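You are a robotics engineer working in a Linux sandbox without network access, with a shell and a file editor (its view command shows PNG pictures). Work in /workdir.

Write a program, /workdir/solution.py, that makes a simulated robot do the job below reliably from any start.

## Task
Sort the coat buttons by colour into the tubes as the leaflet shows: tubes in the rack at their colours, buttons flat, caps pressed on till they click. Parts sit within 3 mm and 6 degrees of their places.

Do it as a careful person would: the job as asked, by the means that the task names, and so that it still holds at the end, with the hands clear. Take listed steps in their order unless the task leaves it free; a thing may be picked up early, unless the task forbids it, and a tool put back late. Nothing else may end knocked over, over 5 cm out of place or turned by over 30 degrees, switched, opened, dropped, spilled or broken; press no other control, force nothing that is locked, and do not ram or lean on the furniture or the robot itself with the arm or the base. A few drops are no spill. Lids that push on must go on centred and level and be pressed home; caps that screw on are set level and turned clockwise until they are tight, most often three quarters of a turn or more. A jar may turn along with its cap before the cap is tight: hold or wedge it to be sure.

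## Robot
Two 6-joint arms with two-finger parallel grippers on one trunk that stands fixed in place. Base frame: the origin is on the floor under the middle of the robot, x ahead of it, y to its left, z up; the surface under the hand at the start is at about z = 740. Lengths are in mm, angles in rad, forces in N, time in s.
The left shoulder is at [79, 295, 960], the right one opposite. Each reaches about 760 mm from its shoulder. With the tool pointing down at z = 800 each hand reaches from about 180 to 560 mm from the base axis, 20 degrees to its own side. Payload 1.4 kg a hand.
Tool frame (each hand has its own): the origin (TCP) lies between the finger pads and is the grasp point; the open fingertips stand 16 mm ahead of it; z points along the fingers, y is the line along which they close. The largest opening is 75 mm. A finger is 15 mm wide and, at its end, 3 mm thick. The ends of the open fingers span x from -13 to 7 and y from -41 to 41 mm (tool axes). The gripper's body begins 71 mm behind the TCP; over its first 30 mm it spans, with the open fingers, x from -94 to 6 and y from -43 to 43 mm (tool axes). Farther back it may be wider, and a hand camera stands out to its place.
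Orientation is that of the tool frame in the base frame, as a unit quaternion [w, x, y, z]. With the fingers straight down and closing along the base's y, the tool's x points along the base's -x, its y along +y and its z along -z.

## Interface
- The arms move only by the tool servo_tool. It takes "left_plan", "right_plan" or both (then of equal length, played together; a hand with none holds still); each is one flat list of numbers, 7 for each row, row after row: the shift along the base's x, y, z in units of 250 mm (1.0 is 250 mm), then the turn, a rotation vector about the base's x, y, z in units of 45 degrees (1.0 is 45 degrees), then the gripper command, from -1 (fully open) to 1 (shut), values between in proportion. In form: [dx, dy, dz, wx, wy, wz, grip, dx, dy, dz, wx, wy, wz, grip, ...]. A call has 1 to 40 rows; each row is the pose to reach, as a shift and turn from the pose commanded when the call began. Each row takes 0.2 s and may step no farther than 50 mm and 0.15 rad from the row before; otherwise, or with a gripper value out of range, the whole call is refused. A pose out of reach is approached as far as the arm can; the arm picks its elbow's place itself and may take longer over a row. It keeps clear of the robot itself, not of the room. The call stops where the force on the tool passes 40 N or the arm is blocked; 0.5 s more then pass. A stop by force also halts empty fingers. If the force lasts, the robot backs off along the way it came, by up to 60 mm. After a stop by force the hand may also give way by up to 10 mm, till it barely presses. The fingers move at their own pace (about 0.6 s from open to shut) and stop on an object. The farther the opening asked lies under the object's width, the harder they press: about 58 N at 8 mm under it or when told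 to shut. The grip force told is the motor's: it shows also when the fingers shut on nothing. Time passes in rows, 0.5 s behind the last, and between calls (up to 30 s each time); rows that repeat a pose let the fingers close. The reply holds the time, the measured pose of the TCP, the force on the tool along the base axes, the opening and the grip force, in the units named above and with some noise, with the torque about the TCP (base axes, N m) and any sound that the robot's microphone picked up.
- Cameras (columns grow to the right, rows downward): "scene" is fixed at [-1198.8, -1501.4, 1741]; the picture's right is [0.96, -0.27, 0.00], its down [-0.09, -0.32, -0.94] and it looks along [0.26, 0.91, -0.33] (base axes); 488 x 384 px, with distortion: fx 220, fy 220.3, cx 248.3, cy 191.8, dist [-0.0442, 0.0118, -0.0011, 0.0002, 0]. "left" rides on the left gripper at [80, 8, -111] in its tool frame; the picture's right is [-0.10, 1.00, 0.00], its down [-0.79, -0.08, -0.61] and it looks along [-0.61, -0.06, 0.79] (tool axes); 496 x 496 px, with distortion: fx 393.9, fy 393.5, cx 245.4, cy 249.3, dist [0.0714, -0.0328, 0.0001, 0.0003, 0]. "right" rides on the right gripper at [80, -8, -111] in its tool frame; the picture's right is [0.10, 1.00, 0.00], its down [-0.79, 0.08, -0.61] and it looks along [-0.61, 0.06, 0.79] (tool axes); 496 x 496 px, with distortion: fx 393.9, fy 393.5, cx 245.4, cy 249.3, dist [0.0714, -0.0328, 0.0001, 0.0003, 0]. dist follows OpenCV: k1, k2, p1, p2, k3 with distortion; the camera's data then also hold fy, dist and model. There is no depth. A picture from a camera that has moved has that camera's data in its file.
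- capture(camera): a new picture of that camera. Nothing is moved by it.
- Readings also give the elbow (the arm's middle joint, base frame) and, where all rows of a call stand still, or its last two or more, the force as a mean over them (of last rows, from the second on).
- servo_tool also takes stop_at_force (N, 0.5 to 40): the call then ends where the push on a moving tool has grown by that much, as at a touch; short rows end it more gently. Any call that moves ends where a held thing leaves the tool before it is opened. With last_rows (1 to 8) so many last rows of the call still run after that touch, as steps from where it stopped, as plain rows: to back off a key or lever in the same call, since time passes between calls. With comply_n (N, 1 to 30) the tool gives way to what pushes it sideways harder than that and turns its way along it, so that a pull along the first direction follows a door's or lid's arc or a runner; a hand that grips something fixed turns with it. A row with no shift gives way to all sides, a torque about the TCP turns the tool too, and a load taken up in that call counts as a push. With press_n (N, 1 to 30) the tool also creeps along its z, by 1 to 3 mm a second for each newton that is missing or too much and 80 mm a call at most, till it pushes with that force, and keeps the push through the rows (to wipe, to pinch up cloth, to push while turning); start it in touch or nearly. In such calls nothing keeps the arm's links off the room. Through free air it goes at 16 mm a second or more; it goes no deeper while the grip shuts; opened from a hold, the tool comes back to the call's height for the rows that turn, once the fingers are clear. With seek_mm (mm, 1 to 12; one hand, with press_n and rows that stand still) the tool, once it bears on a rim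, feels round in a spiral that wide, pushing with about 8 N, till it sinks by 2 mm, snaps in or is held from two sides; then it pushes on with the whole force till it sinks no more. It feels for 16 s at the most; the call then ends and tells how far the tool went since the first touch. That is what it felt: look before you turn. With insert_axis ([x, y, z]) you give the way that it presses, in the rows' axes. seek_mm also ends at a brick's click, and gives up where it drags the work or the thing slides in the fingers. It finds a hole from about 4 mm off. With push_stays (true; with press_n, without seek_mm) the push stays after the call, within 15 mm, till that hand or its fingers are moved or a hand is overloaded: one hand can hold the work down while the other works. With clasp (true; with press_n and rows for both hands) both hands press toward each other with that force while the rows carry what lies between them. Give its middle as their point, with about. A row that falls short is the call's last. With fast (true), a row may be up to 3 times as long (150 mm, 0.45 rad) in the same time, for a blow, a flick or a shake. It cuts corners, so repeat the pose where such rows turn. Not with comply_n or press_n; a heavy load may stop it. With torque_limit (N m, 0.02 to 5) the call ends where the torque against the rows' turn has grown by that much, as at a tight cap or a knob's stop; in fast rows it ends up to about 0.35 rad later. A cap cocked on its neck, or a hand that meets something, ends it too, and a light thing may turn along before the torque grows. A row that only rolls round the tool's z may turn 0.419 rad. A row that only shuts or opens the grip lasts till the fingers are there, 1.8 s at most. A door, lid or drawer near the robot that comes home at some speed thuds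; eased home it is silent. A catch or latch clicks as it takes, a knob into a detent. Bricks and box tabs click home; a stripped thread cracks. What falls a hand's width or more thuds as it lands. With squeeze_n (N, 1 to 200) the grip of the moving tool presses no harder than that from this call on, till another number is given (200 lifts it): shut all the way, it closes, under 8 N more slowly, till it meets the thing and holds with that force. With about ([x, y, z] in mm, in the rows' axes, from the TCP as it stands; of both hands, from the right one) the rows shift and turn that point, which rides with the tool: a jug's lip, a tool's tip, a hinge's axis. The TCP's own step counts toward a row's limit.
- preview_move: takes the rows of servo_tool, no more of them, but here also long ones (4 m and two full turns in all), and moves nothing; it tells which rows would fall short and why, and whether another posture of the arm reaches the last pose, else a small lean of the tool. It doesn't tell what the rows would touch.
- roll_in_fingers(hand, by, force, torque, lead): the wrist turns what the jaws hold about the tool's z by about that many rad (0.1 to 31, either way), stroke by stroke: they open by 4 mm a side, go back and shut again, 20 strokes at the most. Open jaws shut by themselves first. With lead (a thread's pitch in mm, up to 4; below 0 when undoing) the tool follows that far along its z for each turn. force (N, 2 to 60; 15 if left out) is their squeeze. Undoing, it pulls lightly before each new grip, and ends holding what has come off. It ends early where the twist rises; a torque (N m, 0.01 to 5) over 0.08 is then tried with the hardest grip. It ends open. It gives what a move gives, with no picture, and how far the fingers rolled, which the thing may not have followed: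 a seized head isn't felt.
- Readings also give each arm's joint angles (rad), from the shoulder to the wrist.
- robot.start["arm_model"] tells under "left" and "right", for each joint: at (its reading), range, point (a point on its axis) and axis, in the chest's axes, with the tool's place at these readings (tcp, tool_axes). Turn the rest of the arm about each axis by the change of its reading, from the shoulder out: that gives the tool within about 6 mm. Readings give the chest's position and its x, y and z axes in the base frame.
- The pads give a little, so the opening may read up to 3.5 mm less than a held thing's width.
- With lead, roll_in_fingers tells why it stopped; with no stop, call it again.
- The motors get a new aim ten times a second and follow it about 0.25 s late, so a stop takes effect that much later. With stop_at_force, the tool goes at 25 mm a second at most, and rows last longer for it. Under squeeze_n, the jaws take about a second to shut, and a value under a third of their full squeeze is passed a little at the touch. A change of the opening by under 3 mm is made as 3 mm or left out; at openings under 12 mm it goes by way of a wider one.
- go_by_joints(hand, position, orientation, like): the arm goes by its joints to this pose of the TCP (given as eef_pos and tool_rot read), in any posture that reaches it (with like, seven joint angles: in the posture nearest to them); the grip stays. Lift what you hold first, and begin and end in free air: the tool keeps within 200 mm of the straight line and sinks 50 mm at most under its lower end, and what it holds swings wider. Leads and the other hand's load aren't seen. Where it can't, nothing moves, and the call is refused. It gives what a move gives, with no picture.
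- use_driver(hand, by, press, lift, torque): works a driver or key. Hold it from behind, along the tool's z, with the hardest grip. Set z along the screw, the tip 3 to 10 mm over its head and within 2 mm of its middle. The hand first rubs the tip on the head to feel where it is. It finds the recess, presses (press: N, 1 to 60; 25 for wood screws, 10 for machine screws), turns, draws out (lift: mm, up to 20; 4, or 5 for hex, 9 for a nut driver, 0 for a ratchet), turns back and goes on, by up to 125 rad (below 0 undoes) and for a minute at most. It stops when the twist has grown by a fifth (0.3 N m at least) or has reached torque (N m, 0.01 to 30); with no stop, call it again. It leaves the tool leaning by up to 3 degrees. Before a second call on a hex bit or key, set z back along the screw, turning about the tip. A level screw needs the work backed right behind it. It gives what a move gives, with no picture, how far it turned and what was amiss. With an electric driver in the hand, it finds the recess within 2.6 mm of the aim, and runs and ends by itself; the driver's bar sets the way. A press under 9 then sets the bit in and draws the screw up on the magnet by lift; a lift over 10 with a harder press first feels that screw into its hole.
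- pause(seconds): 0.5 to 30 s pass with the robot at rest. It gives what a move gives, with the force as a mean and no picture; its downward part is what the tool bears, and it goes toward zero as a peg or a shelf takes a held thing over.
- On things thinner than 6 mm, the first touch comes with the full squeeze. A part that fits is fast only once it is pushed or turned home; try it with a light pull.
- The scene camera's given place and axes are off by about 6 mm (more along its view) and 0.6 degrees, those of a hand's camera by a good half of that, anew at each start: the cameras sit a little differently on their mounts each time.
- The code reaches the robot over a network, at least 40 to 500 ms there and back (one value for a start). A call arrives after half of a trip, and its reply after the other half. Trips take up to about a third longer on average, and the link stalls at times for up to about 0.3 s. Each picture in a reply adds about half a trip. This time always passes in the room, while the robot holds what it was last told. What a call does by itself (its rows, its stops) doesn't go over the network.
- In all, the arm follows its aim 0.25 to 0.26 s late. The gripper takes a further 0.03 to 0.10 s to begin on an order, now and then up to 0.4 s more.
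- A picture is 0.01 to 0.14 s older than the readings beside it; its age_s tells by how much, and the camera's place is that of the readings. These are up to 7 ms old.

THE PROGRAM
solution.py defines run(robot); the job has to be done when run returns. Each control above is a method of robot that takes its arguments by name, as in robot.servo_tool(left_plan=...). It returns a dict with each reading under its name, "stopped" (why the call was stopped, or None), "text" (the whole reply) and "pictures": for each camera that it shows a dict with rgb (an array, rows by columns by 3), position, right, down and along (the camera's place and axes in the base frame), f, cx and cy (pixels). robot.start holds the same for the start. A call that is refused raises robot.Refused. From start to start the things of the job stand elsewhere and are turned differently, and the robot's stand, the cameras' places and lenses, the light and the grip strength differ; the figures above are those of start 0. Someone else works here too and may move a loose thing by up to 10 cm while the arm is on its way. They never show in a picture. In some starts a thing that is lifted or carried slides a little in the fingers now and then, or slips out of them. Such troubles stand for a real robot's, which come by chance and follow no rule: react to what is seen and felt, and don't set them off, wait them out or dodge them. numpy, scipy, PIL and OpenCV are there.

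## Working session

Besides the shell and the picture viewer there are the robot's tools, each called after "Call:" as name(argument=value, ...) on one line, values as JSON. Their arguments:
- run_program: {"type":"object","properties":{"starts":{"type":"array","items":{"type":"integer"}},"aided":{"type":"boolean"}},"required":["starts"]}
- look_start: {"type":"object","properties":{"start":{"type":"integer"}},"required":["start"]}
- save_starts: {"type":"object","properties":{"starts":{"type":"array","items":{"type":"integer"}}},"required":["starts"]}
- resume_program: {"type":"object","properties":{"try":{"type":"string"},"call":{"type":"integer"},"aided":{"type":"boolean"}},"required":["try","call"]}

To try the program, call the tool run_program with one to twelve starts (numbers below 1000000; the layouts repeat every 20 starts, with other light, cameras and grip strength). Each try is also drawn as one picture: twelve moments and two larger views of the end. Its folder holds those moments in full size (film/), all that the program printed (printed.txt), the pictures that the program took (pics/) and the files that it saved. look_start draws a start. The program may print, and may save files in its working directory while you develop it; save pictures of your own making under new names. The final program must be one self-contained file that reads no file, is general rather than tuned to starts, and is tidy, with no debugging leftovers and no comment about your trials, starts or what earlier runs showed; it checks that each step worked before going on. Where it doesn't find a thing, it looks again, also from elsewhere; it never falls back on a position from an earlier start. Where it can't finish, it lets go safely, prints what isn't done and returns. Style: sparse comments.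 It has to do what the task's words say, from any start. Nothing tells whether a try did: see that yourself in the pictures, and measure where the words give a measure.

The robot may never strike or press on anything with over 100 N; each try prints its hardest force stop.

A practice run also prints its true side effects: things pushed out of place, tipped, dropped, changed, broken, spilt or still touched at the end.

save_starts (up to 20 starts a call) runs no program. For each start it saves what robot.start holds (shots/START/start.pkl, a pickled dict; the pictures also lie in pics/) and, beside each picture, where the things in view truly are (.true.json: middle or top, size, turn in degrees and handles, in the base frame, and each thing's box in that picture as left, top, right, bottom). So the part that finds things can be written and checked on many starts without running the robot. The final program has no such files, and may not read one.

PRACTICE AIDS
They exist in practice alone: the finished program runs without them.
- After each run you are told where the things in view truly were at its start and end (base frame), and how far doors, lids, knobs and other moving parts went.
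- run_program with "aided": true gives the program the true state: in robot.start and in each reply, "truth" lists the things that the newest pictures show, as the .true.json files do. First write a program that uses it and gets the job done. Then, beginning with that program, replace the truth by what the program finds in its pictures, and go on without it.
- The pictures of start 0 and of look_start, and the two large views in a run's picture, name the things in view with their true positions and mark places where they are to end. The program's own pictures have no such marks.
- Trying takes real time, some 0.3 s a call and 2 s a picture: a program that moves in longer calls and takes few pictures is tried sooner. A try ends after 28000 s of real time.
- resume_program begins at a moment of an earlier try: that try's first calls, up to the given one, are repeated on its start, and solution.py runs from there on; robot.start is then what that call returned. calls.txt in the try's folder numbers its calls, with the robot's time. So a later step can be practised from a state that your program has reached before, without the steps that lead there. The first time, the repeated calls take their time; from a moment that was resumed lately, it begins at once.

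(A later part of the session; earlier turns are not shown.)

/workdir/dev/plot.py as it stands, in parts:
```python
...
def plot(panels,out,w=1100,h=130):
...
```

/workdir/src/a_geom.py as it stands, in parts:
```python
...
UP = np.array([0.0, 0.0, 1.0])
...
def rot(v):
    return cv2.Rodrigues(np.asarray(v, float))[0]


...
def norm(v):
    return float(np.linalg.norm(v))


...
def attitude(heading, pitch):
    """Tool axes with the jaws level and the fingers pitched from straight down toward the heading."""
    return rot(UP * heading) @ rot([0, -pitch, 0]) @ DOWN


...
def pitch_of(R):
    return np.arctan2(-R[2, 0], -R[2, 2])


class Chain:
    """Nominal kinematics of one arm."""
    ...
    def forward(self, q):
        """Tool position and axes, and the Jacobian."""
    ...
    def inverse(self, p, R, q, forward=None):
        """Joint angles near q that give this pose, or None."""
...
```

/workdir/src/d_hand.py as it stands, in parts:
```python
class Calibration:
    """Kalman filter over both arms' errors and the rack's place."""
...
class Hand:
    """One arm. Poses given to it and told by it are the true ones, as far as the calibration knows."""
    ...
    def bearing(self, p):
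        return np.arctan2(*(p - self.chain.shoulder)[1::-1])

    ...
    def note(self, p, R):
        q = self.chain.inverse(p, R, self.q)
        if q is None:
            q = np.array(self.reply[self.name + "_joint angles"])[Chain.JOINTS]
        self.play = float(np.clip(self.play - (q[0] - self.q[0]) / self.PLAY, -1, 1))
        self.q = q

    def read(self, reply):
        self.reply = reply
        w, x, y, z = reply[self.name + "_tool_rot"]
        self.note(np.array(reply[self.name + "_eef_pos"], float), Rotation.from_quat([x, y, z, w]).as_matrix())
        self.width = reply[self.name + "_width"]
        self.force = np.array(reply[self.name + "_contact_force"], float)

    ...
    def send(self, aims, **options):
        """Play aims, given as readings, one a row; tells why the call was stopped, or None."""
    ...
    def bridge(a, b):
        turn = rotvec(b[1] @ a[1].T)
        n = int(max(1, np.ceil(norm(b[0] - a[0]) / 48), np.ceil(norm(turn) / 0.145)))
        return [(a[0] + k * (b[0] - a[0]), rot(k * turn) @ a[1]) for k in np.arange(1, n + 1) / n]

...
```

```bash
cd /workdir && cat src/d_hand.py && cat dev/mk.sh dev/hook.py dev/e1.py
```

```text
class Calibration:
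    """Kalman filter over both arms' errors and the rack's place."""

    # joint zeros, joint gains, sag, base play, tool shift, camera turn, stand tilt and height
    SIGMA = np.array([0.04] * 6 + [0.006] * 6 + [0.002, 0.002, 0.01, 0.015] + [0.0008]
                     + [1.5] * 3 + [0.006] * 3 + [0.002, 0.002, 2.0])
    N = len(SIGMA)

    def __init__(self):
        self.x = np.zeros(2 * self.N + 3)
        self.x[[16, 16 + self.N]] = 0.0026
        self.P = spread(*self.SIGMA, *self.SIGMA, 1, 1, 1)

    def errors(self, hand, x=None):
        return (self.x if x is None else x)[hand.index * self.N:(hand.index + 1) * self.N]

    def rack(self, x=None):
        x = self.x if x is None else x
        return np.array([x[-3], x[-2], RACK_Z]), rot(UP * x[-1])

    def forget_rack(self, t, yaw):
        self.x[-3:] = t[0], t[1], yaw
        self.P[-3:], self.P[:, -3:] = 0, 0
        self.P[-3:, -3:] = spread(40, 40, 0.15)

    def predict(self, hand, view):
        """Where the rack should appear in this view's frame, and how that depends on the state."""
        def apparent(x):
            p, R = hand.camera(view.q, view.play, self.errors(hand, x))
            t, Q = self.rack(x)
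            back = view.R @ R.T
            return view.p + back @ (t - p), back @ Q

        t, R = apparent(self.x)
        H = np.zeros((6, len(self.x)))
        for i in [*range(hand.index * self.N, (hand.index + 1) * self.N), -3, -2, -1]:
            x = self.x.copy()
            x[i] += 1e-4
            t1, R1 = apparent(x)
            H[:, i] = np.r_[t1 - t, rotvec(R1 @ R.T)] / 1e-4
        return t, R, H

    def update(self, hand, view, fit):
        self.P[-3:, -3:] += spread(0.1, 0.1, 0.0005)
        noise = np.linalg.inv(fit.info + np.linalg.inv(spread(50, 50, 50, 0.3, 0.3, 0.3)))
        noise += spread(0.5, 0.5, 0.4, 0.004, 0.004, 0.003)
        before = self.x.copy()
        for _ in range(2):
            t, R, H = self.predict(hand, view)
            surprise = np.r_[fit.t - t, rotvec(fit.R @ R.T)] + H @ (self.x - before)
            gain = self.P @ H.T @ np.linalg.inv(H @ self.P @ H.T + noise)
            self.x = before + gain @ surprise
        self.P = self.P - gain @ H @ self.P
        self.P = (self.P + self.P.T) / 2


class Hand:
    """One arm. Poses given to it and told by it are the true ones, as far as the calibration knows."""

    MIDDLE = np.array([0, 0.6, 1.2, 1.1, 1.57, 0])
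    PLAY = 0.0026

    def __init__(self, robot, name, calibration):
        start = robot.start
        self.robot, self.name, self.calibration = robot, name, calibration
        self.index, self.side = (0, 1) if name == "left" else (1, -1)
        self.chain = Chain(start["arm_model"][name], np.array(start["chest position"], float))
        self.q = self.chain.rest
        self.play = 0.0  # where the base joint stands in its play, -1 to 1
        self.band = np.array([6, 14, 11, 12, 8, 9]) / 1000  # how far each joint trails its aim
        self.bias = np.zeros(6)
        self.direction = np.zeros(6)
        self.grip = -1.0
        self.white = np.ones(3)
        p, R = self.chain.tcp, self.chain.tool
        self.aim = p, R
        eye, axes = self.told_camera(start["pictures"][name])
        self.told_mount = (eye - p) @ R, R.T @ axes
        self.mount_shift = np.zeros(3)
        self.read(start)

    @staticmethod
    def told_camera(picture):
        axes = np.array([picture["right"], picture["down"], picture["along"]], float).T
        return np.array(picture["position"], float), Rotation.from_matrix(axes).as_matrix()

    def forward(self, q, play=0.0, e=None):
        e = self.calibration.errors(self) if e is None else e
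        levers = self.chain.forward(q)[2][2, 1:5] / np.array([60, 100, 200, 200])
        dq = e[:6] + e[6:12] * (q - self.MIDDLE) - np.r_[-e[16] * play, e[12:16] * levers, 0]
        p, R, J = self.chain.forward(q + dq)
        tilt = rot([e[23], e[24], 0])
        return self.chain.shoulder + tilt @ (p + R @ e[17:20] - self.chain.shoulder) + UP * e[25], tilt @ R, J

    def camera(self, q, play, e=None):
        e = self.calibration.errors(self) if e is None else e
        p, R, _ = self.forward(q, play, e)
        eye, axes = self.told_mount
        turn = rot(e[20:23])
        return p + R @ (TIP + turn @ (eye + self.mount_shift - TIP)), R @ turn @ axes

    def pose(self):
        return self.forward(self.q, self.play)[:2]

    def solve(self, p, R, q=None):
        return self.chain.inverse(p, R, self.q if q is None else q, self.forward)

    def bearing(self, p):
        return np.arctan2(*(p - self.chain.shoulder)[1::-1])

    def reaches(self, p, R, elbow=0.5):
        guess = self.MIDDLE + np.r_[-self.side * self.bearing(p), np.zeros(5)]
        q = self.solve(p, R, guess)
        low, high = self.chain.limits.T
        return q is not None and q[2] > elbow and (q > low + 0.08).all() and (q < high - 0.08).all()

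    def note(self, p, R):
        q = self.chain.inverse(p, R, self.q)
        if q is None:
            q = np.array(self.reply[self.name + "_joint angles"])[Chain.JOINTS]
        self.play = float(np.clip(self.play - (q[0] - self.q[0]) / self.PLAY, -1, 1))
        self.q = q

    def read(self, reply):
        self.reply = reply
        w, x, y, z = reply[self.name + "_tool_rot"]
        self.note(np.array(reply[self.name + "_eef_pos"], float), Rotation.from_quat([x, y, z, w]).as_matrix())
        self.width = reply[self.name + "_width"]
        self.force = np.array(reply[self.name + "_contact_force"], float)

    def lag(self):
        q = self.chain.inverse(*self.aim, self.q)
        return np.zeros(6) if q is None else q - self.q

    def send(self, aims, **options):
        """Play aims, given as readings, one a row; tells why the call was stopped, or None."""
        for first in range(0, len(aims), 40):
            p0, R0 = self.aim
            plan = [float(v) for p, R in aims[first:first + 40]
                    for v in (*(p - p0) / 250, *rotvec(R @ R0.T) / (np.pi / 4), self.grip)]
            self.read(self.robot.servo_tool(**{self.name + "_plan": plan}, **options))
            self.aim = aims[first:first + 40][-1]
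            if self.reply["stopped"]:
                self.aim = self.chain.forward(self.q)[:2]
                return self.reply["stopped"]
        return None

    def move(self, *waypoints, step=35.0, rest=1, learn=True, **options):
        """Go straight through the waypoints, leading each joint by as much as its friction holds it back."""
        p0, R0 = self.pose()
        q, play, lag, before = self.q, self.play, self.lag(), self.q
        direction = np.zeros(6)
        aims = [self.aim]
        for p1, R1 in waypoints:
            turn = rotvec(R1 @ R0.T)
            n = int(max(1, np.ceil(norm(p1 - p0) / step), np.ceil(norm(turn) / 0.11)))
            for k in np.arange(1, n + 1) / n:
                goal = self.solve(p0 + k * (p1 - p0), rot(k * turn) @ R0, q)
                if goal is None:
                    raise Trouble("a pose is out of reach")
                slack = self.calibration.errors(self)[16]
                change = goal - q - np.r_[slack * play, np.zeros(5)]
                moves = np.abs(change) > np.array([0.4, 0.5, 0.5, 1, 1.5, 2]) / 1000
                direction = np.where(moves, np.sign(change), direction)
                play = -direction[0] if moves[0] else play
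                goal[0] -= slack * play
                q = np.where(moves, goal, q)
                lead = self.bias + direction * self.band
                if norm(q - before) < 0.05:
                    lead = np.where((lag - lead) * direction > 0, lag, lead)
                lag = np.where(moves, lead, lag)
                aims += self.bridge(aims[-1], self.chain.forward(q + lag)[:2])
            p0, R0 = p1, R1
        stopped = self.send(aims[1:] + aims[-1:] * rest, **options)
        if learn and not stopped:
            self.learn(direction, self.q - before)
        return stopped

    @staticmethod
    def bridge(a, b):
        turn = rotvec(b[1] @ a[1].T)
        n = int(max(1, np.ceil(norm(b[0] - a[0]) / 48), np.ceil(norm(turn) / 0.145)))
        return [(a[0] + k * (b[0] - a[0]), rot(k * turn) @ a[1]) for k in np.arange(1, n + 1) / n]

    def learn(self, direction, travel):
        miss = self.lag() - self.bias - direction * self.band
        moved = (direction != 0) & (np.abs(travel) > 0.003)
        self.bias += 0.5 * miss * moved
        self.band = np.clip(self.band + 0.15 * miss * direction * moved, 0.002, 0.03)

    def settle(self, p, R, within=0.5, height=1.0, tries=6):
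        """Move until the readings agree with the pose; tells whether they do."""
        for attempt in range(tries + 1):
            p1, R1 = self.pose()
            if norm((p - p1)[:2]) < within and abs(p[2] - p1[2]) < height and norm(rotvec(R @ R1.T)) < 0.012:
                return True
            if attempt == tries or self.move((p, R), step=12, rest=0):
                return False

    def jaws(self, width, rows=2, **options):
        self.grip = float(np.clip(1 - 2 * width / MAX_OPENING, -1, 1))
        return self.send([self.aim] * rows, **options)

    def look(self):
        picture = self.robot.capture(camera=self.name)["pictures"][self.name]
        eye, axes = self.told_camera(picture)
        R = axes @ self.told_mount[1].T
        self.note(eye - R @ self.told_mount[0], R)
        view = View(picture, self.white)
        view.q, view.play = self.q, self.play
        self.place_view(view)
        p, R = view.tool
        margin = 3 if self.mount_shift.any() else 16
        view.free = view.without([hull @ R.T + p for hull in finger_hulls(self.width)], margin)
        return view

    def place_view(self, view):
        view.p, view.R = self.camera(view.q, view.play)
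        view.tool = self.forward(view.q, view.play)[:2]

    def find_fingertips(self, view):
        """Correct the camera's place on the gripper from where the open fingertips show."""
        p, R = view.tool
        tips, rows, targets = [], [], []
        for side in (1, -1):
            tip = p + R @ (TIP + [0, side * (self.width / 2 + 1.1), 0])
            guess = view.project(tip)
            outward = guess - view.project(tip - 10 * R[:, 2] + side * R[:, 1])
            pixel = fingertip_pixel(view, guess, outward / norm(outward))
            if pixel is None:
                return False
            ray = view.rays(pixel)[0]
            across = np.eye(3) - np.outer(ray, ray) / (ray @ ray)
            rows.append(across)
            targets.append(across @ (tip - view.p))
        shift, miss = np.linalg.lstsq(np.vstack(rows), np.concatenate(targets), rcond=None)[:2]
        if norm(shift) > 14 or miss[0] > 1.0:
            return False
        self.mount_shift = self.mount_shift + shift @ R
        self.place_view(view)
        return True

    def viewpoint(self, target, distance, pitch, swing=0.0, above=0.36):
        """The pose whose camera has the target at this distance, `above` rad over the picture's middle."""
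        eye, axes = self.told_mount
        R = attitude(self.bearing(target) + swing, pitch)
        ray = R @ axes @ np.array([0, -np.sin(above), np.cos(above)])
        return target - distance * ray - R @ eye, R

#!/bin/bash
cd /workdir; cat src/a_geom.py src/b_view.py $(ls src/c_*.py 2>/dev/null) src/d_hand.py "$@" dev/hook.py > solution.py; python3 -m py_compile solution.py; date


import pickle as _pickle
class _Rec:
    def __init__(s,robot):
        s._r=robot; s.start=robot.start; s.Refused=robot.Refused; s.log=[('start',{},robot.start)]; s.notes=[]; s.truth=robot.start.get('truth'); s.t=0
    def __getattr__(s,name):
        f=getattr(s._r,name)
        def g(**kw):
            o=f(**kw); s.log.append((name,kw,o)); s.truth=o.get('truth',s.truth); s.t=o.get('t',s.t)
            return o
        return g
    def note(s,**kw): kw['call']=len(s.log)-1; s.notes.append(kw)
    def save(s): _pickle.dump((s.log,s.notes),open('log.pkl','wb'))
_run=run
def run(robot):
    global REC
    REC=_Rec(robot); np.set_printoptions(suppress=True,precision=2,linewidth=200)
    try: _run(REC)
    finally: REC.save()

class Job:
    def __init__(s,robot):
        s.cal=Calibration(); s.hands=[Hand(robot,n,s.cal) for n in ('left','right')]; s.found=False
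    def park(s,h): h.move((np.array([250.,h.side*330,980]),attitude(0,0)),rest=0)
    def see_rack(s,h,v,wide=False):
        t,R,H=s.cal.predict(h,v); C=H@s.cal.P@H.T+spread(1.5,1.5,1.5,.01,.01,.01)
        if wide:
            sc,t,yaw=search_rack(v); f=fit_rack_widely(v,t,yaw); print('search',round(sc,2),t,np.degrees(yaw))
            if not s.found: s.cal.forget_rack(f.t,np.arctan2(f.R[1,0],f.R[0,0])); s.found=True
        else: f=Fit(v,rack_model,t,R,C,start=10)
        print(h.name,'rack',f.count,round(f.share,2),f.t-t,np.degrees(rotvec(f.R@R.T)),'sig',np.sqrt(np.diag(C))[:3])
        if f.share>.8: s.cal.update(h,v,f); h.place_view(v)
        return f
def run(robot):
    j=Job(robot)
    for h in j.hands: j.park(h)
    T=lambda n:[np.array(t['centre']) for t in robot.truth if n in t['name']]
    for h in j.hands:
        h.move((np.array([335.,h.side*85,1025]),attitude(-h.side*.66,.19)))
        v=h.look(); h.white=table_white(v); print('white',h.white,'tips',h.find_fingertips(v),h.mount_shift)
        sc,t,yaw=search_rack(v); print('first',round(sc,2),t,np.degrees(yaw))
        first=True
        for d,pitch,swing in ((300,0,0),(250,.5,0),(240,.15,.7),(240,.15,-.7),(190,.3,0)):
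            for k in range(12):
                p,R=h.viewpoint(t,d,pitch+k*.06,swing)
                if h.reaches(p,R): break
            else: continue
            h.move((p,R)); v=h.look(); j.see_rack(h,v,first); first=False; t=j.cal.rack()[0]
            m=h.mount_shift.copy(); print('tips',h.find_fingertips(v),h.mount_shift); h.mount_shift=m
        print(j.cal.rack()[0],np.degrees(j.cal.x[-1]),T('rack'))
        rng=np.random.default_rng(0)
        for c in COLOURS:
            t,Q=j.cal.rack(); g=t+Q@HOLES[c]+UP*50
            for pitch in np.arange(0,.8,.05):
                R=attitude(h.bearing(g),pitch)
                if h.reaches(g+UP*30,R): break
            h.move((g+UP*30,R)); j.see_rack(h,h.look())
            for goal in (g+UP*10,g+UP*10+np.r_[rng.normal(0,1.5,2),0],g):
                errs=[]
                for k in range(5):
                    h.move((goal,R),step=12,rest=0); errs.append(h.pose()[0]-goal)
                print('   settle',*errs)
            j.see_rack(h,h.look()); print('  band',h.band*1000,'bias',h.bias*1000)
        h.move((h.pose()[0]+UP*80,h.pose()[1]))
        h.move((np.array([290.,h.side*270,1030]),attitude(0,.17))); v=h.look(); REC.note(tag='over',p=v.p,R=v.R,tool=v.tool,hand=h.name,w=h.width)
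        for g in (T('button')[:3] if h.side>0 else T('banded')[:3]+T('cap')[:2]):
            for pitch in (0,.5):
                g=np.r_[g[:2],815 if h.side<0 else 785]; R=attitude(h.bearing(g),pitch)
                if h.reaches(g,R):
                    h.move((g,R)); v=h.look(); REC.note(tag='near',p=v.p,R=v.R,tool=v.tool,hand=h.name,w=h.width,g=g)
        j.park(h)
```

```bash
cd /workdir && cat dev/t6.py dev/plot.py && cat > dev/jl.py <<'E'
import sys,pickle,numpy as np
sys.path.insert(0,'/workdir')
exec(open('/workdir/src/a_geom.py').read())
np.set_printoptions(suppress=True,precision=1,linewidth=200)
def joints(path,hand):
    L=pickle.load(open(path,'rb')); log=L[0] if isinstance(L,tuple) else L
    st=log[0][2]; ch=Chain(st['arm_model'][hand],np.array(st['chest position'],float))
    aim=(ch.tcp,ch.tool); q=ch.rest; out=[]
    for i,(n,kw,o) in enumerate(log):
        if n!='servo_tool' or hand+'_plan' not in kw: continue
        rows=np.array(kw[hand+'_plan']).reshape(-1,7); r=rows[-1]
        aim=(aim[0]+r[:3]*250,rot(r[3:6]*np.pi/4)@aim[1])
        w,x,y,z=o[hand+'_tool_rot']; p=np.array(o[hand+'_eef_pos']); R=Rotation.from_quat([x,y,z,w]).as_matrix()
        q=ch.inverse(p,R,np.array(o[hand+'_joint angles'])[Chain.JOINTS]); qa=ch.inverse(*aim,q)
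        out.append((i,len(rows),q,qa,p,aim[0],o))
        if o['stopped']: aim=(p,R)
    return out
if __name__=='__main__':
    out=joints(sys.argv[1],sys.argv[2]); a,b=int(sys.argv[3]),int(sys.argv[4])
    for k in range(1,len(out)):
        i,n,q,qa,p,pa,o=out[k]
        if a<=i<=b: print(i,n,'dcmd',(qa-out[k-1][3])*1e3,'dq',(q-out[k-1][2])*1e3,'lag',(qa-q)*1e3)
E
python3 dev/jl.py runs/007_start4/log.pkl left 10 70
```

```text
import pickle
exec(open('src/a_geom.py').read()+open('src/b_view.py').read()+open('src/d_hand.py').read())
class R: start=pickle.load(open('shots/0/start.pkl','rb'))
h=Hand(R,'left',Calibration())
for th in (-20,-10,0,10,20,30,40):
    row=[]
    for r in (130,170,210,250,290,330,370,410,450,490,530,570):
        zs=[z for z in range(760,1250,10) if h.reaches(np.array([60+r,300,z]),attitude(0,np.radians(th)))]
        row.append('%d:%s'%(r,'%d-%d'%(zs[0],zs[-1]) if zs else '-'))
    print(th,*row)
import numpy as np, cv2
def plot(panels,out,w=1100,h=130):
    ims=[]
    for name,series in panels:
        im=np.full((h,w,3),255,np.uint8); a=np.concatenate([np.asarray(s,float) for s in series]); lo,hi=np.nanmin(a),np.nanmax(a)+1e-9
        for s,c in zip(series,[(255,0,0),(0,0,255),(0,160,0),(0,0,0)]):
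            s=np.asarray(s,float);P=np.c_[np.linspace(60,w-5,len(s)),h-5-(s-lo)/(hi-lo)*(h-10)].astype(np.int32)
            cv2.polylines(im,[P],False,c,1)
            for p in P: cv2.circle(im,tuple(int(v) for v in p),2,c,-1)
        cv2.putText(im,'%.1f'%hi,(0,12),0,0.4,0);cv2.putText(im,'%.1f'%lo,(0,h-4),0,0.4,0);cv2.putText(im,name,(0,h//2),0,0.4,0);im[-1]=0
        ims.append(im)
    cv2.imwrite(out,np.vstack(ims))
11 14 dcmd [   48.6   -27.9    15.8    -7.4  -189.  -1387.2] dq [   41.7    -4.4    11.6   -26.5  -178.4 -1365.7] lag [  3.  -17.1  -7.6  24.3 -13.5 -13.3]
13 8 dcmd [ -26.4 -121.7  385.9 -475.4  104.8  694.4] dq [ -19.7 -112.9  364.  -433.3   79.3  671.1] lag [ -3.7 -25.9  14.3 -17.8  11.9  10. ]
15 4 dcmd [-207.   308.5 -557.9  536.5    2.1  -28.7] dq [-210.4  236.2 -505.3  482.6    5.2  -16.3] lag [ -0.3  46.4 -38.3  36.1   8.8  -2.4]
17 3 dcmd [  15.4   26.7   89.5 -101.2    0.    22.7] dq [  9.4  57.6  56.5 -64.4   1.   11.1] lag [ 5.7 15.5 -5.3 -0.7  7.8  9.2]
18 1 dcmd [-12.9 -46.2 -29.4  37.7 -19.1 -18.2] dq [ -5.  -21.3 -30.6  36.8  -2.8  -2.8] lag [-2.2 -9.3 -4.1  0.2 -8.5 -6.2]
19 1 dcmd [  0.   37.4  35.4 -44.4  -0.    0. ] dq [ -0.1  13.1  21.3 -26.8  -2.3  -2.5] lag [ -2.1  15.    9.9 -17.4  -6.2  -3.7]
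20 1 dcmd [  0.  -36.9   4.6  -3.9  19.   16.4] dq [ -1.4  -2.6  23.7 -10.6   7.7   3.1] lag [ -0.8 -19.3  -9.1 -10.7   5.    9.7]
21 1 dcmd [ 12.2  -5.4 -27.7  28.9 -20.9   0. ] dq [  4.6 -13.3 -15.9   7.4 -10.3   2.4] lag [  6.8 -11.4 -21.   10.8  -5.6   7.3]
22 1 dcmd [  0.9  39.9  -7.    1.4  19.2 -16.5] dq [  2.6  11.7 -25.1   5.2   8.4  -2.5] lag [ 5.1 16.8 -2.8  7.   5.2 -6.6]
23 1 dcmd [-12.7 -31.5  22.4 -25.1 -17.2  -0. ] dq [ -5.4  -1.2  19.8 -15.2  -3.5  -0.7] lag [ -2.2 -13.5  -0.2  -2.9  -8.4  -6. ]
24 1 dcmd [  0.   -0.  -11.3  26.6   0.    0. ] dq [-0.3  2.4 -6.9 14.6 -0.7 -0.3] lag [ -1.9 -15.9  -4.6   9.1  -7.7  -5.7]
25 1 dcmd [  0.   -2.9  11.6 -20.4   0.   -0. ] dq [-1.2 -1.3  7.2 -8.2 -1.9 -4.8] lag [ -0.7 -17.4  -0.2  -3.   -5.8  -0.9]
26 1 dcmd [12.4 -1.7 -9.2 19.9 15.  16.3] dq [ 6.7 -7.6 -4.  14.5  4.8 10.7] lag [  4.9 -11.6  -5.5   2.3   4.4   4.7]
27 2 dcmd [-13.2  37.5  44.  -57.8 -15.6 -18.2] dq [ -8.1  12.   29.4 -45.   -6.8 -10.1] lag [ -0.1  13.9   9.1 -10.4  -4.5  -3.4]
28 1 dcmd [ 13.  -31.4   7.8  -2.3  15.9  16.4] dq [  7.2   1.3 -20.4  12.4   7.1   6.7] lag [  5.6 -18.8  37.4 -25.1   4.4   6.3]
29 1 dcmd [-11.6  -5.3  28.2 -14.7 -13.7  -0. ] dq [ -4.9   8.1  55.6 -27.8  -5.9   0.5] lag [ -1.1 -32.2  10.  -12.   -3.5   5.8]
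30 2 dcmd [ 11.2 -13.3 -35.7  27.4  13.4 -13.9] dq [  4.8 -18.9 -47.5  19.7   4.4  -3. ] lag [  5.3 -26.7  21.8  -4.3   5.5  -5.1]
31 1 dcmd [-11.3  40.6  21.  -19.1  -0.   -0. ] dq [-5.   7.6 28.5 -9.3 -1.4  0.1] lag [ -1.    6.3  14.2 -14.1   6.9  -5.2]
33 4 dcmd [146.5 -75.9 -54.8  48.3 -11.5  21.6] dq [142.3 -42.5 -37.6  26.7  -1.2  11. ] lag [  3.2 -27.1  -2.9   7.5  -3.4   5.4]
35 2 dcmd [-15.5  -1.1  80.3 -89.8   0.  -14.1] dq [ -9.8  -8.3  77.8 -75.3   0.8  -1.6] lag [ -2.5 -19.9  -0.5  -7.   -4.2  -7. ]
36 1 dcmd [ -0.5  36.2 -14.1  18.3  -0.    0. ] dq [-2.1 -1.4 -4.8  4.2 -0.1 -4.7] lag [-0.9 17.7 -9.7  7.  -4.1 -2.4]
37 1 dcmd [11.   8.2 -7.6 -0.  12.1 12. ] dq [ 5.9  4.9 -3.2  0.9  2.1  2. ] lag [  4.1  20.9 -14.1   6.1   5.9   7.6]
38 1 dcmd [ 0.   3.4 -4.7 -0.   0.  -0. ] dq [ 0.   0.9 -2.2  1.2  0.   0. ] lag [  4.1  23.4 -16.7   4.9   5.9   7.6]
39 1 dcmd [  0.    2.4  -2.4 -14.7   0.   -0. ] dq [  0.3  12.5 -16.2  -0.8  -0.3   2.2] lag [ 3.8 13.2 -2.8 -9.   6.2  5.4]
40 1 dcmd [-12.2 -38.5   9.9  19.5   0.  -13.4] dq [-5.8 -7.8 10.   5.   0.7 -5.1] lag [ -2.6 -17.5  -2.9   5.5   5.5  -2.9]
41 1 dcmd [  0.   35.   -9.5 -15.8   0.   13. ] dq [  0.6   3.   -0.7 -12.8   1.8   3.5] lag [ -3.2  14.5 -11.8   2.4   3.7   6.7]
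42 1 dcmd [ -1.  -33.8  -4.1  18.9 -10.5  -0. ] dq [-2.4 -9.6 -1.2 11.6 -4.8 -1.1] lag [ -1.8  -9.8 -14.7   9.8  -1.9   7.8]
43 1 dcmd [11.7 36.4 -2.9 -0.  11.1 -0. ] dq [ 5.4  4.9 -1.4 -1.   1.9  0.7] lag [  4.5  21.8 -16.2  10.7   7.2   7.1]
44 1 dcmd [ 0.6  3.9 -1.6 -0.   0.  -0. ] dq [ 1.5  4.6 -2.2  0.1  1.5  1.3] lag [  3.6  21.1 -15.6  10.6   5.7   5.8]
45 1 dcmd [  1.3   0.4  52.2 -50.    0.   -0. ] dq [  0.9  11.9  28.4 -25.7  -1.   -2.8] lag [  4.    9.6   8.2 -13.7   6.6   8.6]
46 1 dcmd [ -0.  -36.    9.3 -12.   -0.    2.9] dq [ -0.3  -2.1  13.  -17.1   0.5   4.1] lag [  4.3 -24.2   4.5  -8.6   6.2   7.4]
47 1 dcmd [ -0.   -9.1 -12.5  19.6  -0.   -0. ] dq [ 0.3 -4.2 -7.   9.2  0.9  2.1] lag [  4.  -29.1  -1.1   1.7   5.3   5.3]
48 1 dcmd [  0.   -4.8  10.1 -16.2  -9.6 -12.4] dq [ 0.4 -9.9  0.3 -4.4 -3.8 -1.8] lag [  3.6 -24.    8.8 -10.1  -0.5  -5.4]
49 1 dcmd [-11.1  37.7   3.1  -0.   10.5  -0. ] dq [-4.2  3.1  5.7 -3.1  3.9 -0.1] lag [-3.3 10.6  6.1 -7.   6.  -5.2]
51 4 dcmd [ 144.5   35.  -197.   116.7   -9.9   -0. ] dq [ 138.8   16.6 -157.2   83.4   -1.7    2.3] lag [  2.3  29.1 -33.7  26.3  -2.2  -7.5]
53 2 dcmd [-18.7  10.4  80.8 -86.8  -0.    0.5] dq [-10.8  24.6  49.1 -51.1  -0.6  -4.5] lag [-5.6 14.9 -2.  -9.4 -1.6 -2.4]
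54 1 dcmd [ -2.1 -41.7   2.7  -7.1   0.   -0. ] dq [-3.4 -1.  -4.3 -6.7  2.4 -0. ] lag [ -4.3 -25.8   5.   -9.8  -4.   -2.4]
55 1 dcmd [12.7 -6.6  7.5 -0.  -1.9 -0. ] dq [ 5.3 -8.8  4.6  0.8 -2.1  1.1] lag [  3.1 -23.6   7.9 -10.7  -3.8  -3.5]
56 1 dcmd [ 0.7 41.9  2.9 -1.5  0.   0. ] dq [  1.2   2.6  14.7 -10.9  -0.4  -0.5] lag [ 2.6 15.7 -3.9 -1.3 -3.4 -3. ]
57 1 dcmd [-12.   -0.  -28.3  28.1  -0.    0. ] dq [ -5.5   7.2 -29.3  21.    1.8  -1.2] lag [-4.   8.5 -2.9  5.8 -5.1 -1.8]
58 1 dcmd [ 12.3 -45.7  40.5 -32.4  -0.   12.1] dq [  4.7  -6.3  15.8 -11.2  -2.8   2.4] lag [  3.6 -30.9  21.8 -15.4  -2.3   7.9]
59 1 dcmd [-0.  -8.9 16.2 -7.5 10.7 -0. ] dq [ -0.4 -19.9  31.7 -12.    4.9   3.4] lag [  4.1 -19.9   6.4 -10.8   3.5   4.5]
60 1 dcmd [  0.   46.7 -28.6  23.3  -9.7 -10.6] dq [ -0.4   6.4 -13.8   5.8  -4.4  -4.4] lag [ 4.5 20.5 -8.4  6.7 -1.9 -1.8]
61 1 dcmd [  0.    4.8  -2.  -19.9   0.    0. ] dq [  1.7  11.  -10.5  -0.7   0.1  -1. ] lag [  2.8  14.3   0.1 -12.5  -2.   -0.9]
62 1 dcmd [ -0.  -43.1  20.5  -0.   -0.   11. ] dq [ 0.3 -2.7 -1.6  4.4  0.4  2.9] lag [  2.4 -26.1  22.1 -16.9  -2.4   7.2]
63 1 dcmd [-11.9  49.8  28.2 -34.    0.    0. ] dq [ -3.9  12.7  35.1 -38.8   0.5   3.2] lag [ -5.5  11.1  15.2 -12.1  -2.9   4. ]
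64 1 dcmd [ -1.7 -40.3 -23.9  24.1   0.  -10.7] dq [ -2.6  -6.3 -44.2  32.5  -2.3  -5.7] lag [ -4.7 -22.9  35.5 -20.6  -0.6  -1. ]
65 1 dcmd [ 13.1  37.6  37.2 -28.9   8.    0. ] dq [  5.8  13.5  73.3 -44.5   3.1   3.4] lag [ 2.5  1.1 -0.6 -4.9  4.3 -4.3]
66 2 dcmd [  0.  -40.9 -36.4  17.    0.   -2.1] dq [  0.3 -11.3 -48.9  21.4   0.6  -4.1] lag [  2.3 -28.4  12.   -9.3   3.7  -2.3]
67 1 dcmd [-12.5  -0.9  15.3  -7.5  -0.   12.5] dq [ -4.9 -13.8  30.2 -11.2   2.    3.8] lag [ -5.3 -15.4  -2.9  -5.6   1.7   6.5]
69 4 dcmd [ 139.6   31.3 -120.1   19.5   -7.4   -9.9] dq [132.5  -2.7 -94.3  -0.1  -0.8   3.1] lag [  1.8  18.5 -28.7  14.   -4.9  -6.6]
```

```bash
cd /workdir && cat > dev/jl2.py <<'E'
exec(open('dev/jl.py').read().split("if __name__")[0])
out=joints(sys.argv[1],sys.argv[2]); a,b=int(sys.argv[3]),int(sys.argv[4]); h=sys.argv[2]
for k in range(1,len(out)):
    i,n,q,qa,p,pa,o=out[k]
    jr=np.array(o[h+'_joint angles'])[Chain.JOINTS]
    if a<=i<=b: print(i,n,round(o['t'],2),'q',q.round(2).tolist(),'ik-read',(q-jr)*1e3,'lagxyz',pa-p,'F',np.array(o[h+'_contact_force']))
print(out[20][6]['text']); print(out[20][6][h+'_tool_rot'],out[20][6][h+'_joint angles'])
E
python3 dev/jl2.py runs/007_start4/log.pkl left 51 69
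```

```text
51 4 48.9 q [0.84, 1.08, 0.68, 1.11, 1.57, -0.03] ik-read [-1.3 -0.6  3.4 -3.2  0.7  0.8] lagxyz [-2.1  0.5 -6.1] F [-6.4  8.9 -1.4]
53 2 50.0 q [0.83, 1.1, 0.73, 1.06, 1.57, -0.04] ik-read [-1.  -0.  -0.4  0.7  0.1  0.3] lagxyz [ 2.6  1.3 -6.8] F [-4.5  3.9  0.5]
54 1 50.8 q [0.82, 1.1, 0.72, 1.05, 1.57, -0.04] ik-read [-1.4  2.  -4.7  2.1  0.5  0.3] lagxyz [ 4.2 -2.  12. ] F [-5.   5.5 -1.9]
55 1 51.6 q [0.83, 1.09, 0.73, 1.05, 1.57, -0.04] ik-read [-1.1  2.2 -3.1  1.9  0.4  1.3] lagxyz [ 0.8 -4.  10.1] F [ 7.3 -7.9  0. ]
56 1 52.3 q [0.83, 1.1, 0.74, 1.04, 1.57, -0.04] ik-read [ 0.1 -0.2  0.5 -1.  -0.   0.8] lagxyz [-1.9 -0.6 -6.9] F [ 0.1 -0.4  0.8]
57 1 53.1 q [0.83, 1.1, 0.71, 1.06, 1.57, -0.04] ik-read [-0.3  2.  -3.8  1.1 -0.2 -0.4] lagxyz [-0.2  2.2 -3.6] F [-7.4  7.8 -0.3]
58 1 53.9 q [0.83, 1.1, 0.73, 1.05, 1.57, -0.03] ik-read [-0.6  2.7 -4.   1.9 -1.   0. ] lagxyz [-0.5 -3.4 10.1] F [ 5.1 -4.  -0.6]
59 1 54.7 q [0.83, 1.08, 0.76, 1.04, 1.57, -0.03] ik-read [-1.   3.8 -7.3  3.8 -0.1  1.4] lagxyz [ 1.  -3.7  8.6] F [ 6.5 -6.  -1.1]
60 1 55.4 q [0.83, 1.08, 0.75, 1.05, 1.57, -0.04] ik-read [ 0.5  3.2 -3.   2.6  0.5 -0.9] lagxyz [-3.4 -0.2 -8.2] F [-0.1  0.7  0.6]
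61 1 56.2 q [0.83, 1.09, 0.74, 1.05, 1.57, -0.04] ik-read [-1.7  3.2 -7.5  4.  -0.4 -1.9] lagxyz [-0.5 -2.  -7. ] F [-2.4  1.6  0. ]
62 1 57.0 q [0.83, 1.09, 0.73, 1.05, 1.57, -0.03] ik-read [-1.4  4.5 -7.1  3.3  0.1 -0.9] lagxyz [-0.3 -2.7  7.6] F [ 1.2  0.1 -1.1]
63 1 57.8 q [0.83, 1.1, 0.77, 1.01, 1.57, -0.03] ik-read [ 0.7  3.1 -4.9  2.5  0.6  0.3] lagxyz [-0.2  3.5 -9.5] F [-7.5  7.5 -1. ]
64 1 58.7 q [0.83, 1.1, 0.73, 1.04, 1.57, -0.04] ik-read [-0.9  3.8 -5.2  4.  -1.8 -1.5] lagxyz [1.1 2.3 2.4] F [ 6.2 -6.   1.1]
65 1 59.5 q [0.83, 1.11, 0.8, 1.0, 1.57, -0.03] ik-read [-0.1  1.3 -1.8 -0.5  1.3 -0.1] lagxyz [ 0.5 -1.2 -0.3] F [ 4.7 -4.  -0.6]
66 2 60.5 q [0.83, 1.1, 0.75, 1.02, 1.57, -0.04] ik-read [-1.8  4.  -5.7  2.9 -0.1 -0.3] lagxyz [ 1.6 -2.5 11.4] F [-1.7  2.1 -1.6]
67 1 61.3 q [0.83, 1.09, 0.78, 1.01, 1.57, -0.03] ik-read [ 0.3  2.2 -3.5  0.7 -0.1 -0.4] lagxyz [ 4.8 -1.1  8.8] F [ 6.  -6.9  0.6]
69 4 62.9 q [0.96, 1.08, 0.69, 1.01, 1.57, -0.03] ik-read [ 0.7  3.5 -6.8  4.6 -0.9 -0.3] lagxyz [-0.5 -1.9 -2. ] F [-3.9  4.5 -0.5]
t: 31.5
left_eef_pos: [478.9, 33.8, 808.1]
left_tool_rot: [0.064, 0.299, 0.952, -0.021]
left_contact_force: [6.8, -5.0, -0.6]
left_wrist_torque: [0.06, 0.03, -0.07]
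left_width: 75.2
left_gripper_force: 0.1
left_joint angles: [0.567, 1.112, 0.0, 0.799, 1.096, 1.564, -0.042]
left_elbow: [276.0, 162.0, 1077.0]
right_eef_pos: [250.3, -332.7, 979.1]
right_tool_rot: [0.0, 0.003, 1.0, -0.005]
right_contact_force: [1.3, 0.7, 0.9]
right_wrist_torque: [0.0, -0.04, -0.02]
right_width: 75.2
right_gripper_force: 0.1
right_joint angles: [-0.133, -0.138, 0.0, 1.958, 1.319, 1.581, -0.127]
right_elbow: [43.9, -298.0, 1221.9]
left joints allow a turn about the tool's z of: [2.094, -2.094]
chest position: [-0.2, 0.0, 960.0]
chest axes: [[1.0, 0.0, 0.0], [0.0, 1.0, 0.0], [0.0, 0.0, 1.0]]
[0.064, 0.299, 0.952, -0.021] [0.567, 1.112, 0.0, 0.799, 1.096, 1.564, -0.042]
```

```bash
cd /workdir && cat > dev/e2.py <<'E'

def run(robot):
    cal=Calibration(); cal.x[:]=0; h=Hand(robot,'left',cal)
    JR=lambda:np.array(h.reply['left_joint angles'])[Chain.JOINTS]
    for tag,g,pitch in (('far',np.array([480.,80,860]),.1),('near',np.array([400.,300,860]),.0)):
        R=attitude(h.bearing(g),pitch)
        h.send(h.bridge(h.aim,(g,R))+[(g,R)]*3)
        q0=h.chain.inverse(g,R,h.q); print(tag,q0)
        for j in (0,1,2,3,4):
            amp=(20,48,48,48,28)[j]; seq=np.r_[np.linspace(0,amp,7)[1:],np.linspace(amp,-amp,13)[1:],amp,amp,amp,0,0,0]
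            for d in seq:
                q=q0.copy(); q[j]+=d/1000
                h.send([h.chain.forward(q)[:2]])
                REC.note(tag=tag,j=j,d=d,jr=JR()-q0,ik=h.q-q0,F=h.force)
E
dev/mk.sh dev/e2.py
```

```text
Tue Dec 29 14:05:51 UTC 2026
```

Call:
run_program(starts=[4,14], aided=true)

```text
start 4: the program ran to its end; ended at 192 s after 242 calls; force stops 0; side effects: none; picture: runs/008_start4/film.png
truly, at the start (base frame, mm): tube rack middle [430.0, -35.0, 752.0], turned -120.0 degrees; blue-banded tube middle [555.0, -299.0, 763.0], turned -96.0 degrees; coat button middle [326.0, 304.0, 747.0], turned -29.0 degrees; coat button middle [420.0, 262.0, 747.0], turned -80.0 degrees; coat button middle [283.0, 189.0, 747.0], turned -81.0 degrees; yellow-banded tube middle [411.0, -285.0, 763.0], turned -96.0 degrees; coat button middle [445.0, 322.0, 747.0], turned -37.0 degrees; coat button middle [305.0, 246.0, 747.0], turned -42.0 degrees; coat button middle [400.0, 201.0, 747.0], turned -1.0 degrees; coat button middle [272.0, 299.0, 747.0], turned -27.0 degrees; coat button middle [361.0, 255.0, 747.0], turned -37.0 degrees; coat button middle [453.0, 209.0, 747.0], turned -39.0 degrees; cream-banded tube middle [483.0, -292.0, 763.0], turned -96.0 degrees; coat button middle [387.0, 314.0, 747.0], turned -61.0 degrees; coat button middle [342.0, 192.0, 747.0], turned -83.0 degrees; tube cap middle [476.0, -362.0, 751.0], turned -96.0 degrees
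truly, at the end (base frame, mm): tube rack middle [430.0, -35.0, 752.0], turned -120.0 degrees; blue-banded tube middle [555.0, -299.0, 763.0], turned -96.0 degrees; coat button middle [326.0, 304.0, 747.0], turned -29.0 degrees; coat button middle [420.0, 262.0, 747.0], turned -80.0 degrees; coat button middle [283.0, 189.0, 747.0], turned -81.0 degrees; yellow-banded tube middle [411.0, -285.0, 763.0], turned -96.0 degrees; coat button middle [445.0, 322.0, 747.0], turned -37.0 degrees; coat button middle [305.0, 246.0, 747.0], turned -42.0 degrees; coat button middle [400.0, 201.0, 747.0], turned -1.0 degrees; coat button middle [272.0, 299.0, 747.0], turned -27.0 degrees; coat button middle [361.0, 255.0, 747.0], turned -37.0 degrees; coat button middle [453.0, 209.0, 747.0], turned -39.0 degrees; cream-banded tube middle [483.0, -292.0, 763.0], turned -96.0 degrees; coat button middle [387.0, 314.0, 747.0], turned -61.0 degrees; coat button middle [342.0, 192.0, 747.0], turned -83.0 degrees; tube cap middle [476.0, -362.0, 751.0], turned -96.0 degrees
far [ 0.48  1.    0.81  1.23  1.57 -0.  ]
near [-0.    0.51  1.67  0.96  1.57 -0.  ]

start 14: the program ran to its end; ended at 190 s after 242 calls; force stops 0; side effects: none; picture: runs/008_start14/film.png
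truly, at the start (base frame, mm): tube rack middle [402.0, 24.0, 752.0], turned -78.0 degrees; blue-banded tube middle [360.0, -221.0, 763.0], turned -84.0 degrees; coat button middle [297.0, 365.0, 747.0], turned -40.0 degrees; coat button middle [380.0, 305.0, 747.0], turned -91.0 degrees; coat button middle [417.0, 359.0, 747.0], turned -49.0 degrees; coat button middle [265.0, 311.0, 747.0], turned -53.0 degrees; coat button middle [350.0, 249.0, 747.0], turned -12.0 degrees; pink-banded tube middle [432.0, -214.0, 763.0], turned -84.0 degrees; coat button middle [322.0, 309.0, 747.0], turned -49.0 degrees; coat button middle [403.0, 247.0, 747.0], turned -50.0 degrees; cream-banded tube middle [288.0, -228.0, 763.0], turned -84.0 degrees; coat button middle [359.0, 362.0, 747.0], turned -73.0 degrees; coat button middle [291.0, 252.0, 747.0], turned -94.0 degrees; tube cap middle [295.0, -299.0, 751.0], turned -84.0 degrees; tube cap middle [439.0, -285.0, 751.0], turned -84.0 degrees; tube cap middle [224.0, -306.0, 751.0], turned -84.0 degrees
truly, at the end (base frame, mm): tube rack middle [402.0, 24.0, 752.0], turned -78.0 degrees; blue-banded tube middle [360.0, -221.0, 763.0], turned -84.0 degrees; coat button middle [297.0, 365.0, 747.0], turned -40.0 degrees; coat button middle [380.0, 305.0, 747.0], turned -91.0 degrees; coat button middle [417.0, 359.0, 747.0], turned -49.0 degrees; coat button middle [265.0, 311.0, 747.0], turned -53.0 degrees; coat button middle [350.0, 249.0, 747.0], turned -12.0 degrees; pink-banded tube middle [432.0, -214.0, 763.0], turned -84.0 degrees; coat button middle [322.0, 309.0, 747.0], turned -49.0 degrees; coat button middle [403.0, 247.0, 747.0], turned -50.0 degrees; cream-banded tube middle [288.0, -228.0, 763.0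], turned -84.0 degrees; coat button middle [359.0, 362.0, 747.0], turned -73.0 degrees; coat button middle [291.0, 252.0, 747.0], turned -94.0 degrees; tube cap middle [295.0, -299.0, 751.0], turned -84.0 degrees; tube cap middle [439.0, -285.0, 751.0], turned -84.0 degrees; tube cap middle [224.0, -306.0, 751.0], turned -84.0 degrees
far [0.48 1.   0.81 1.23 1.57 0.  ]
near [0.   0.51 1.67 0.96 1.57 0.  ]
```

```bash
cd /workdir && cat > dev/t7.py <<'E'
import pickle,numpy as np,sys
sys.path.insert(0,'dev'); from plot import plot
P=[]
for s in (4,14):
    log,notes=pickle.load(open(f'runs/008_start{s}/log.pkl','rb'))
    for tag in ('far','near'):
        N=[n for n in notes if n['tag']==tag]
        if s==14 and tag=='near': continue
        for j in range(1,4):
            P.append((f'{s}{tag}{j}',[[n['d']*(n['j']==j) for n in N],[n['jr'][j]*1e3 for n in N]]))
plot(P,'dev/p0.png',h=110)
E
python3 dev/t7.py
```

```text
(no output)
```

View /workdir/dev/p0.png

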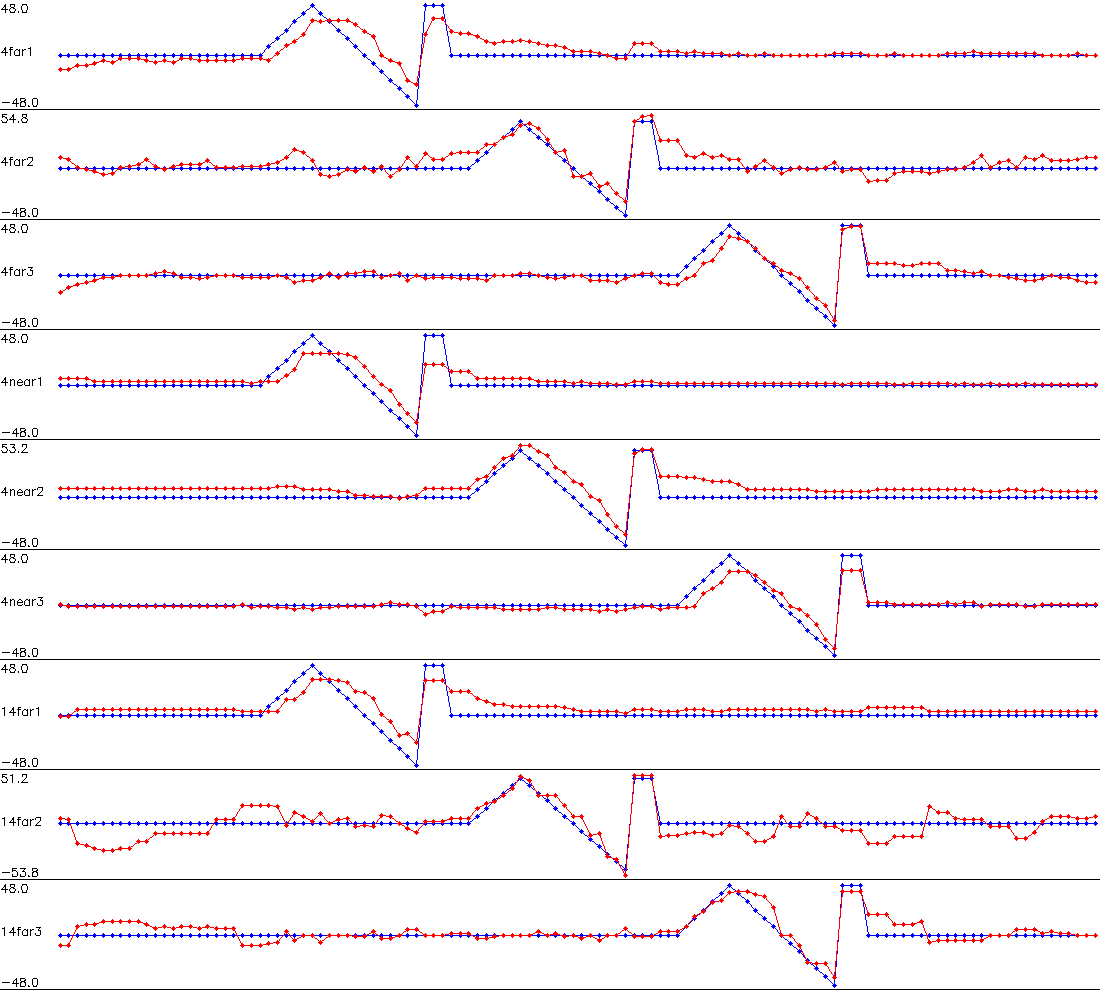

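```bash
cd /workdir && cat > dev/t7.py <<'E'
import pickle,numpy as np,sys
sys.path.insert(0,'dev'); from plot import plot
exec(open('dev/jl.py').read().split("if __name__")[0])
P=[]
for s in (4,14):
    log,notes=pickle.load(open(f'runs/008_start{s}/log.pkl','rb'))
    st=log[0][2]; ch=Chain(st['arm_model']['left'],np.array(st['chest position'],float))
    N=[n for n in notes if n['tag']=='far']
    O=[log[n['call']][2] for n in N]
    p=np.array([o['left_eef_pos'] for o in O]); r=np.linalg.norm((p-ch.shoulder)[:,:2],axis=1)
    pit=[pitch_of(Rotation.from_quat(np.roll(o['left_tool_rot'],-1)).as_matrix())*1e3 for o in O]
    keep=[i for i,n in enumerate(N) if n['j'] in (0,4)]
    P+=[('r',[r[keep]]),('z',[p[keep,2]]),('pitch',[np.array(pit)[keep]]),('q2',[[N[i]['jr'][2]*1e3 for i in keep]])]
    print([ (o['chest position']) for o in O[:8]])
plot(P,'dev/p0.png',h=100,w=800)
E
python3 dev/t7.py
```

```text
[[-0.2, 0.0, 960.0], [-0.2, 0.0, 960.0], [-0.2, 0.0, 960.0], [-0.2, 0.0, 960.0], [-0.2, 0.0, 960.0], [-0.2, 0.0, 960.0], [-0.2, 0.0, 960.0], [-0.2, 0.0, 960.0]]
[[-0.0, 0.0, 960.1], [-0.0, 0.0, 960.1], [-0.0, 0.0, 960.1], [-0.0, 0.0, 960.1], [-0.0, 0.0, 960.1], [-0.0, 0.0, 960.1], [-0.0, 0.0, 960.1], [-0.0, 0.0, 960.1]]
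```

View /workdir/dev/p0.png

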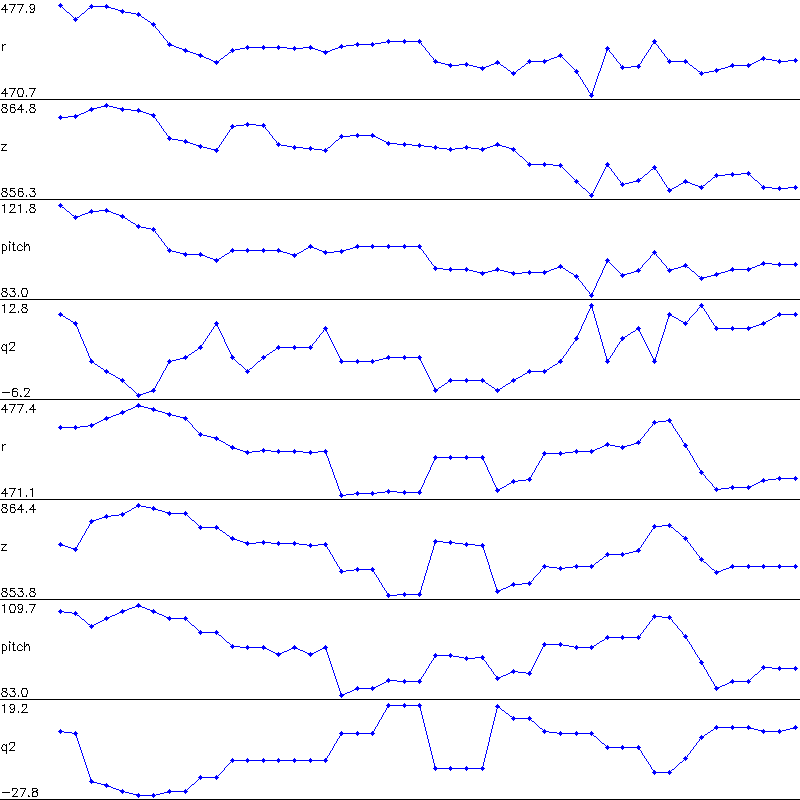

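```bash
cd /workdir && cat > dev/e2.py <<'E'

def run(robot):
    cal=Calibration(); cal.x[:]=0; h=Hand(robot,'left',cal)
    JR=lambda:np.array(h.reply['left_joint angles'])[Chain.JOINTS]
    g=np.array([480.,80,860]); b=h.bearing(g); er=np.array([np.cos(b),np.sin(b),0]); et=np.cross(UP,er)
    R=attitude(b,.1)
    h.send(h.bridge(h.aim,(g,R))+[(g,R)]*3)
    q0=h.chain.inverse(g,R,h.q)
    print(robot.preview_move(left_plan=[0,0,.01,0,0,0,-1])['text'])
    def go(tag,d,rows=1):
        h.send([(g+d,R)]*rows); p,Q=h.chain.forward(h.q)[:2]
        REC.note(tag=tag,d=d,jr=JR()-q0,rtz=np.array([(p-g)@er,(p-g)@et,p[2]-g[2]]),cmd=np.array([d@er,d@et,d[2]]),pitch=pitch_of(Q)-.1)
    for k in range(20): go('zero',0*er)
    for k in range(20): go('tiny',et*.01*(k%2))
    for k in range(20): go('t.3',et*.3*(k%2))
    for k in range(20): go('t1',et*1*(k%2))
    for k in range(20): go('t3',et*3*(k%2))
    for k in range(20): go('t3x3',et*3*(k%2),3)
    for k in range(40): go('r',er*.4*(k if k<20 else 40-k))
    for k in range(40): go('z',-UP*1*k)
E
dev/mk.sh dev/e2.py
```

```text
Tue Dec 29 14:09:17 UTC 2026
```

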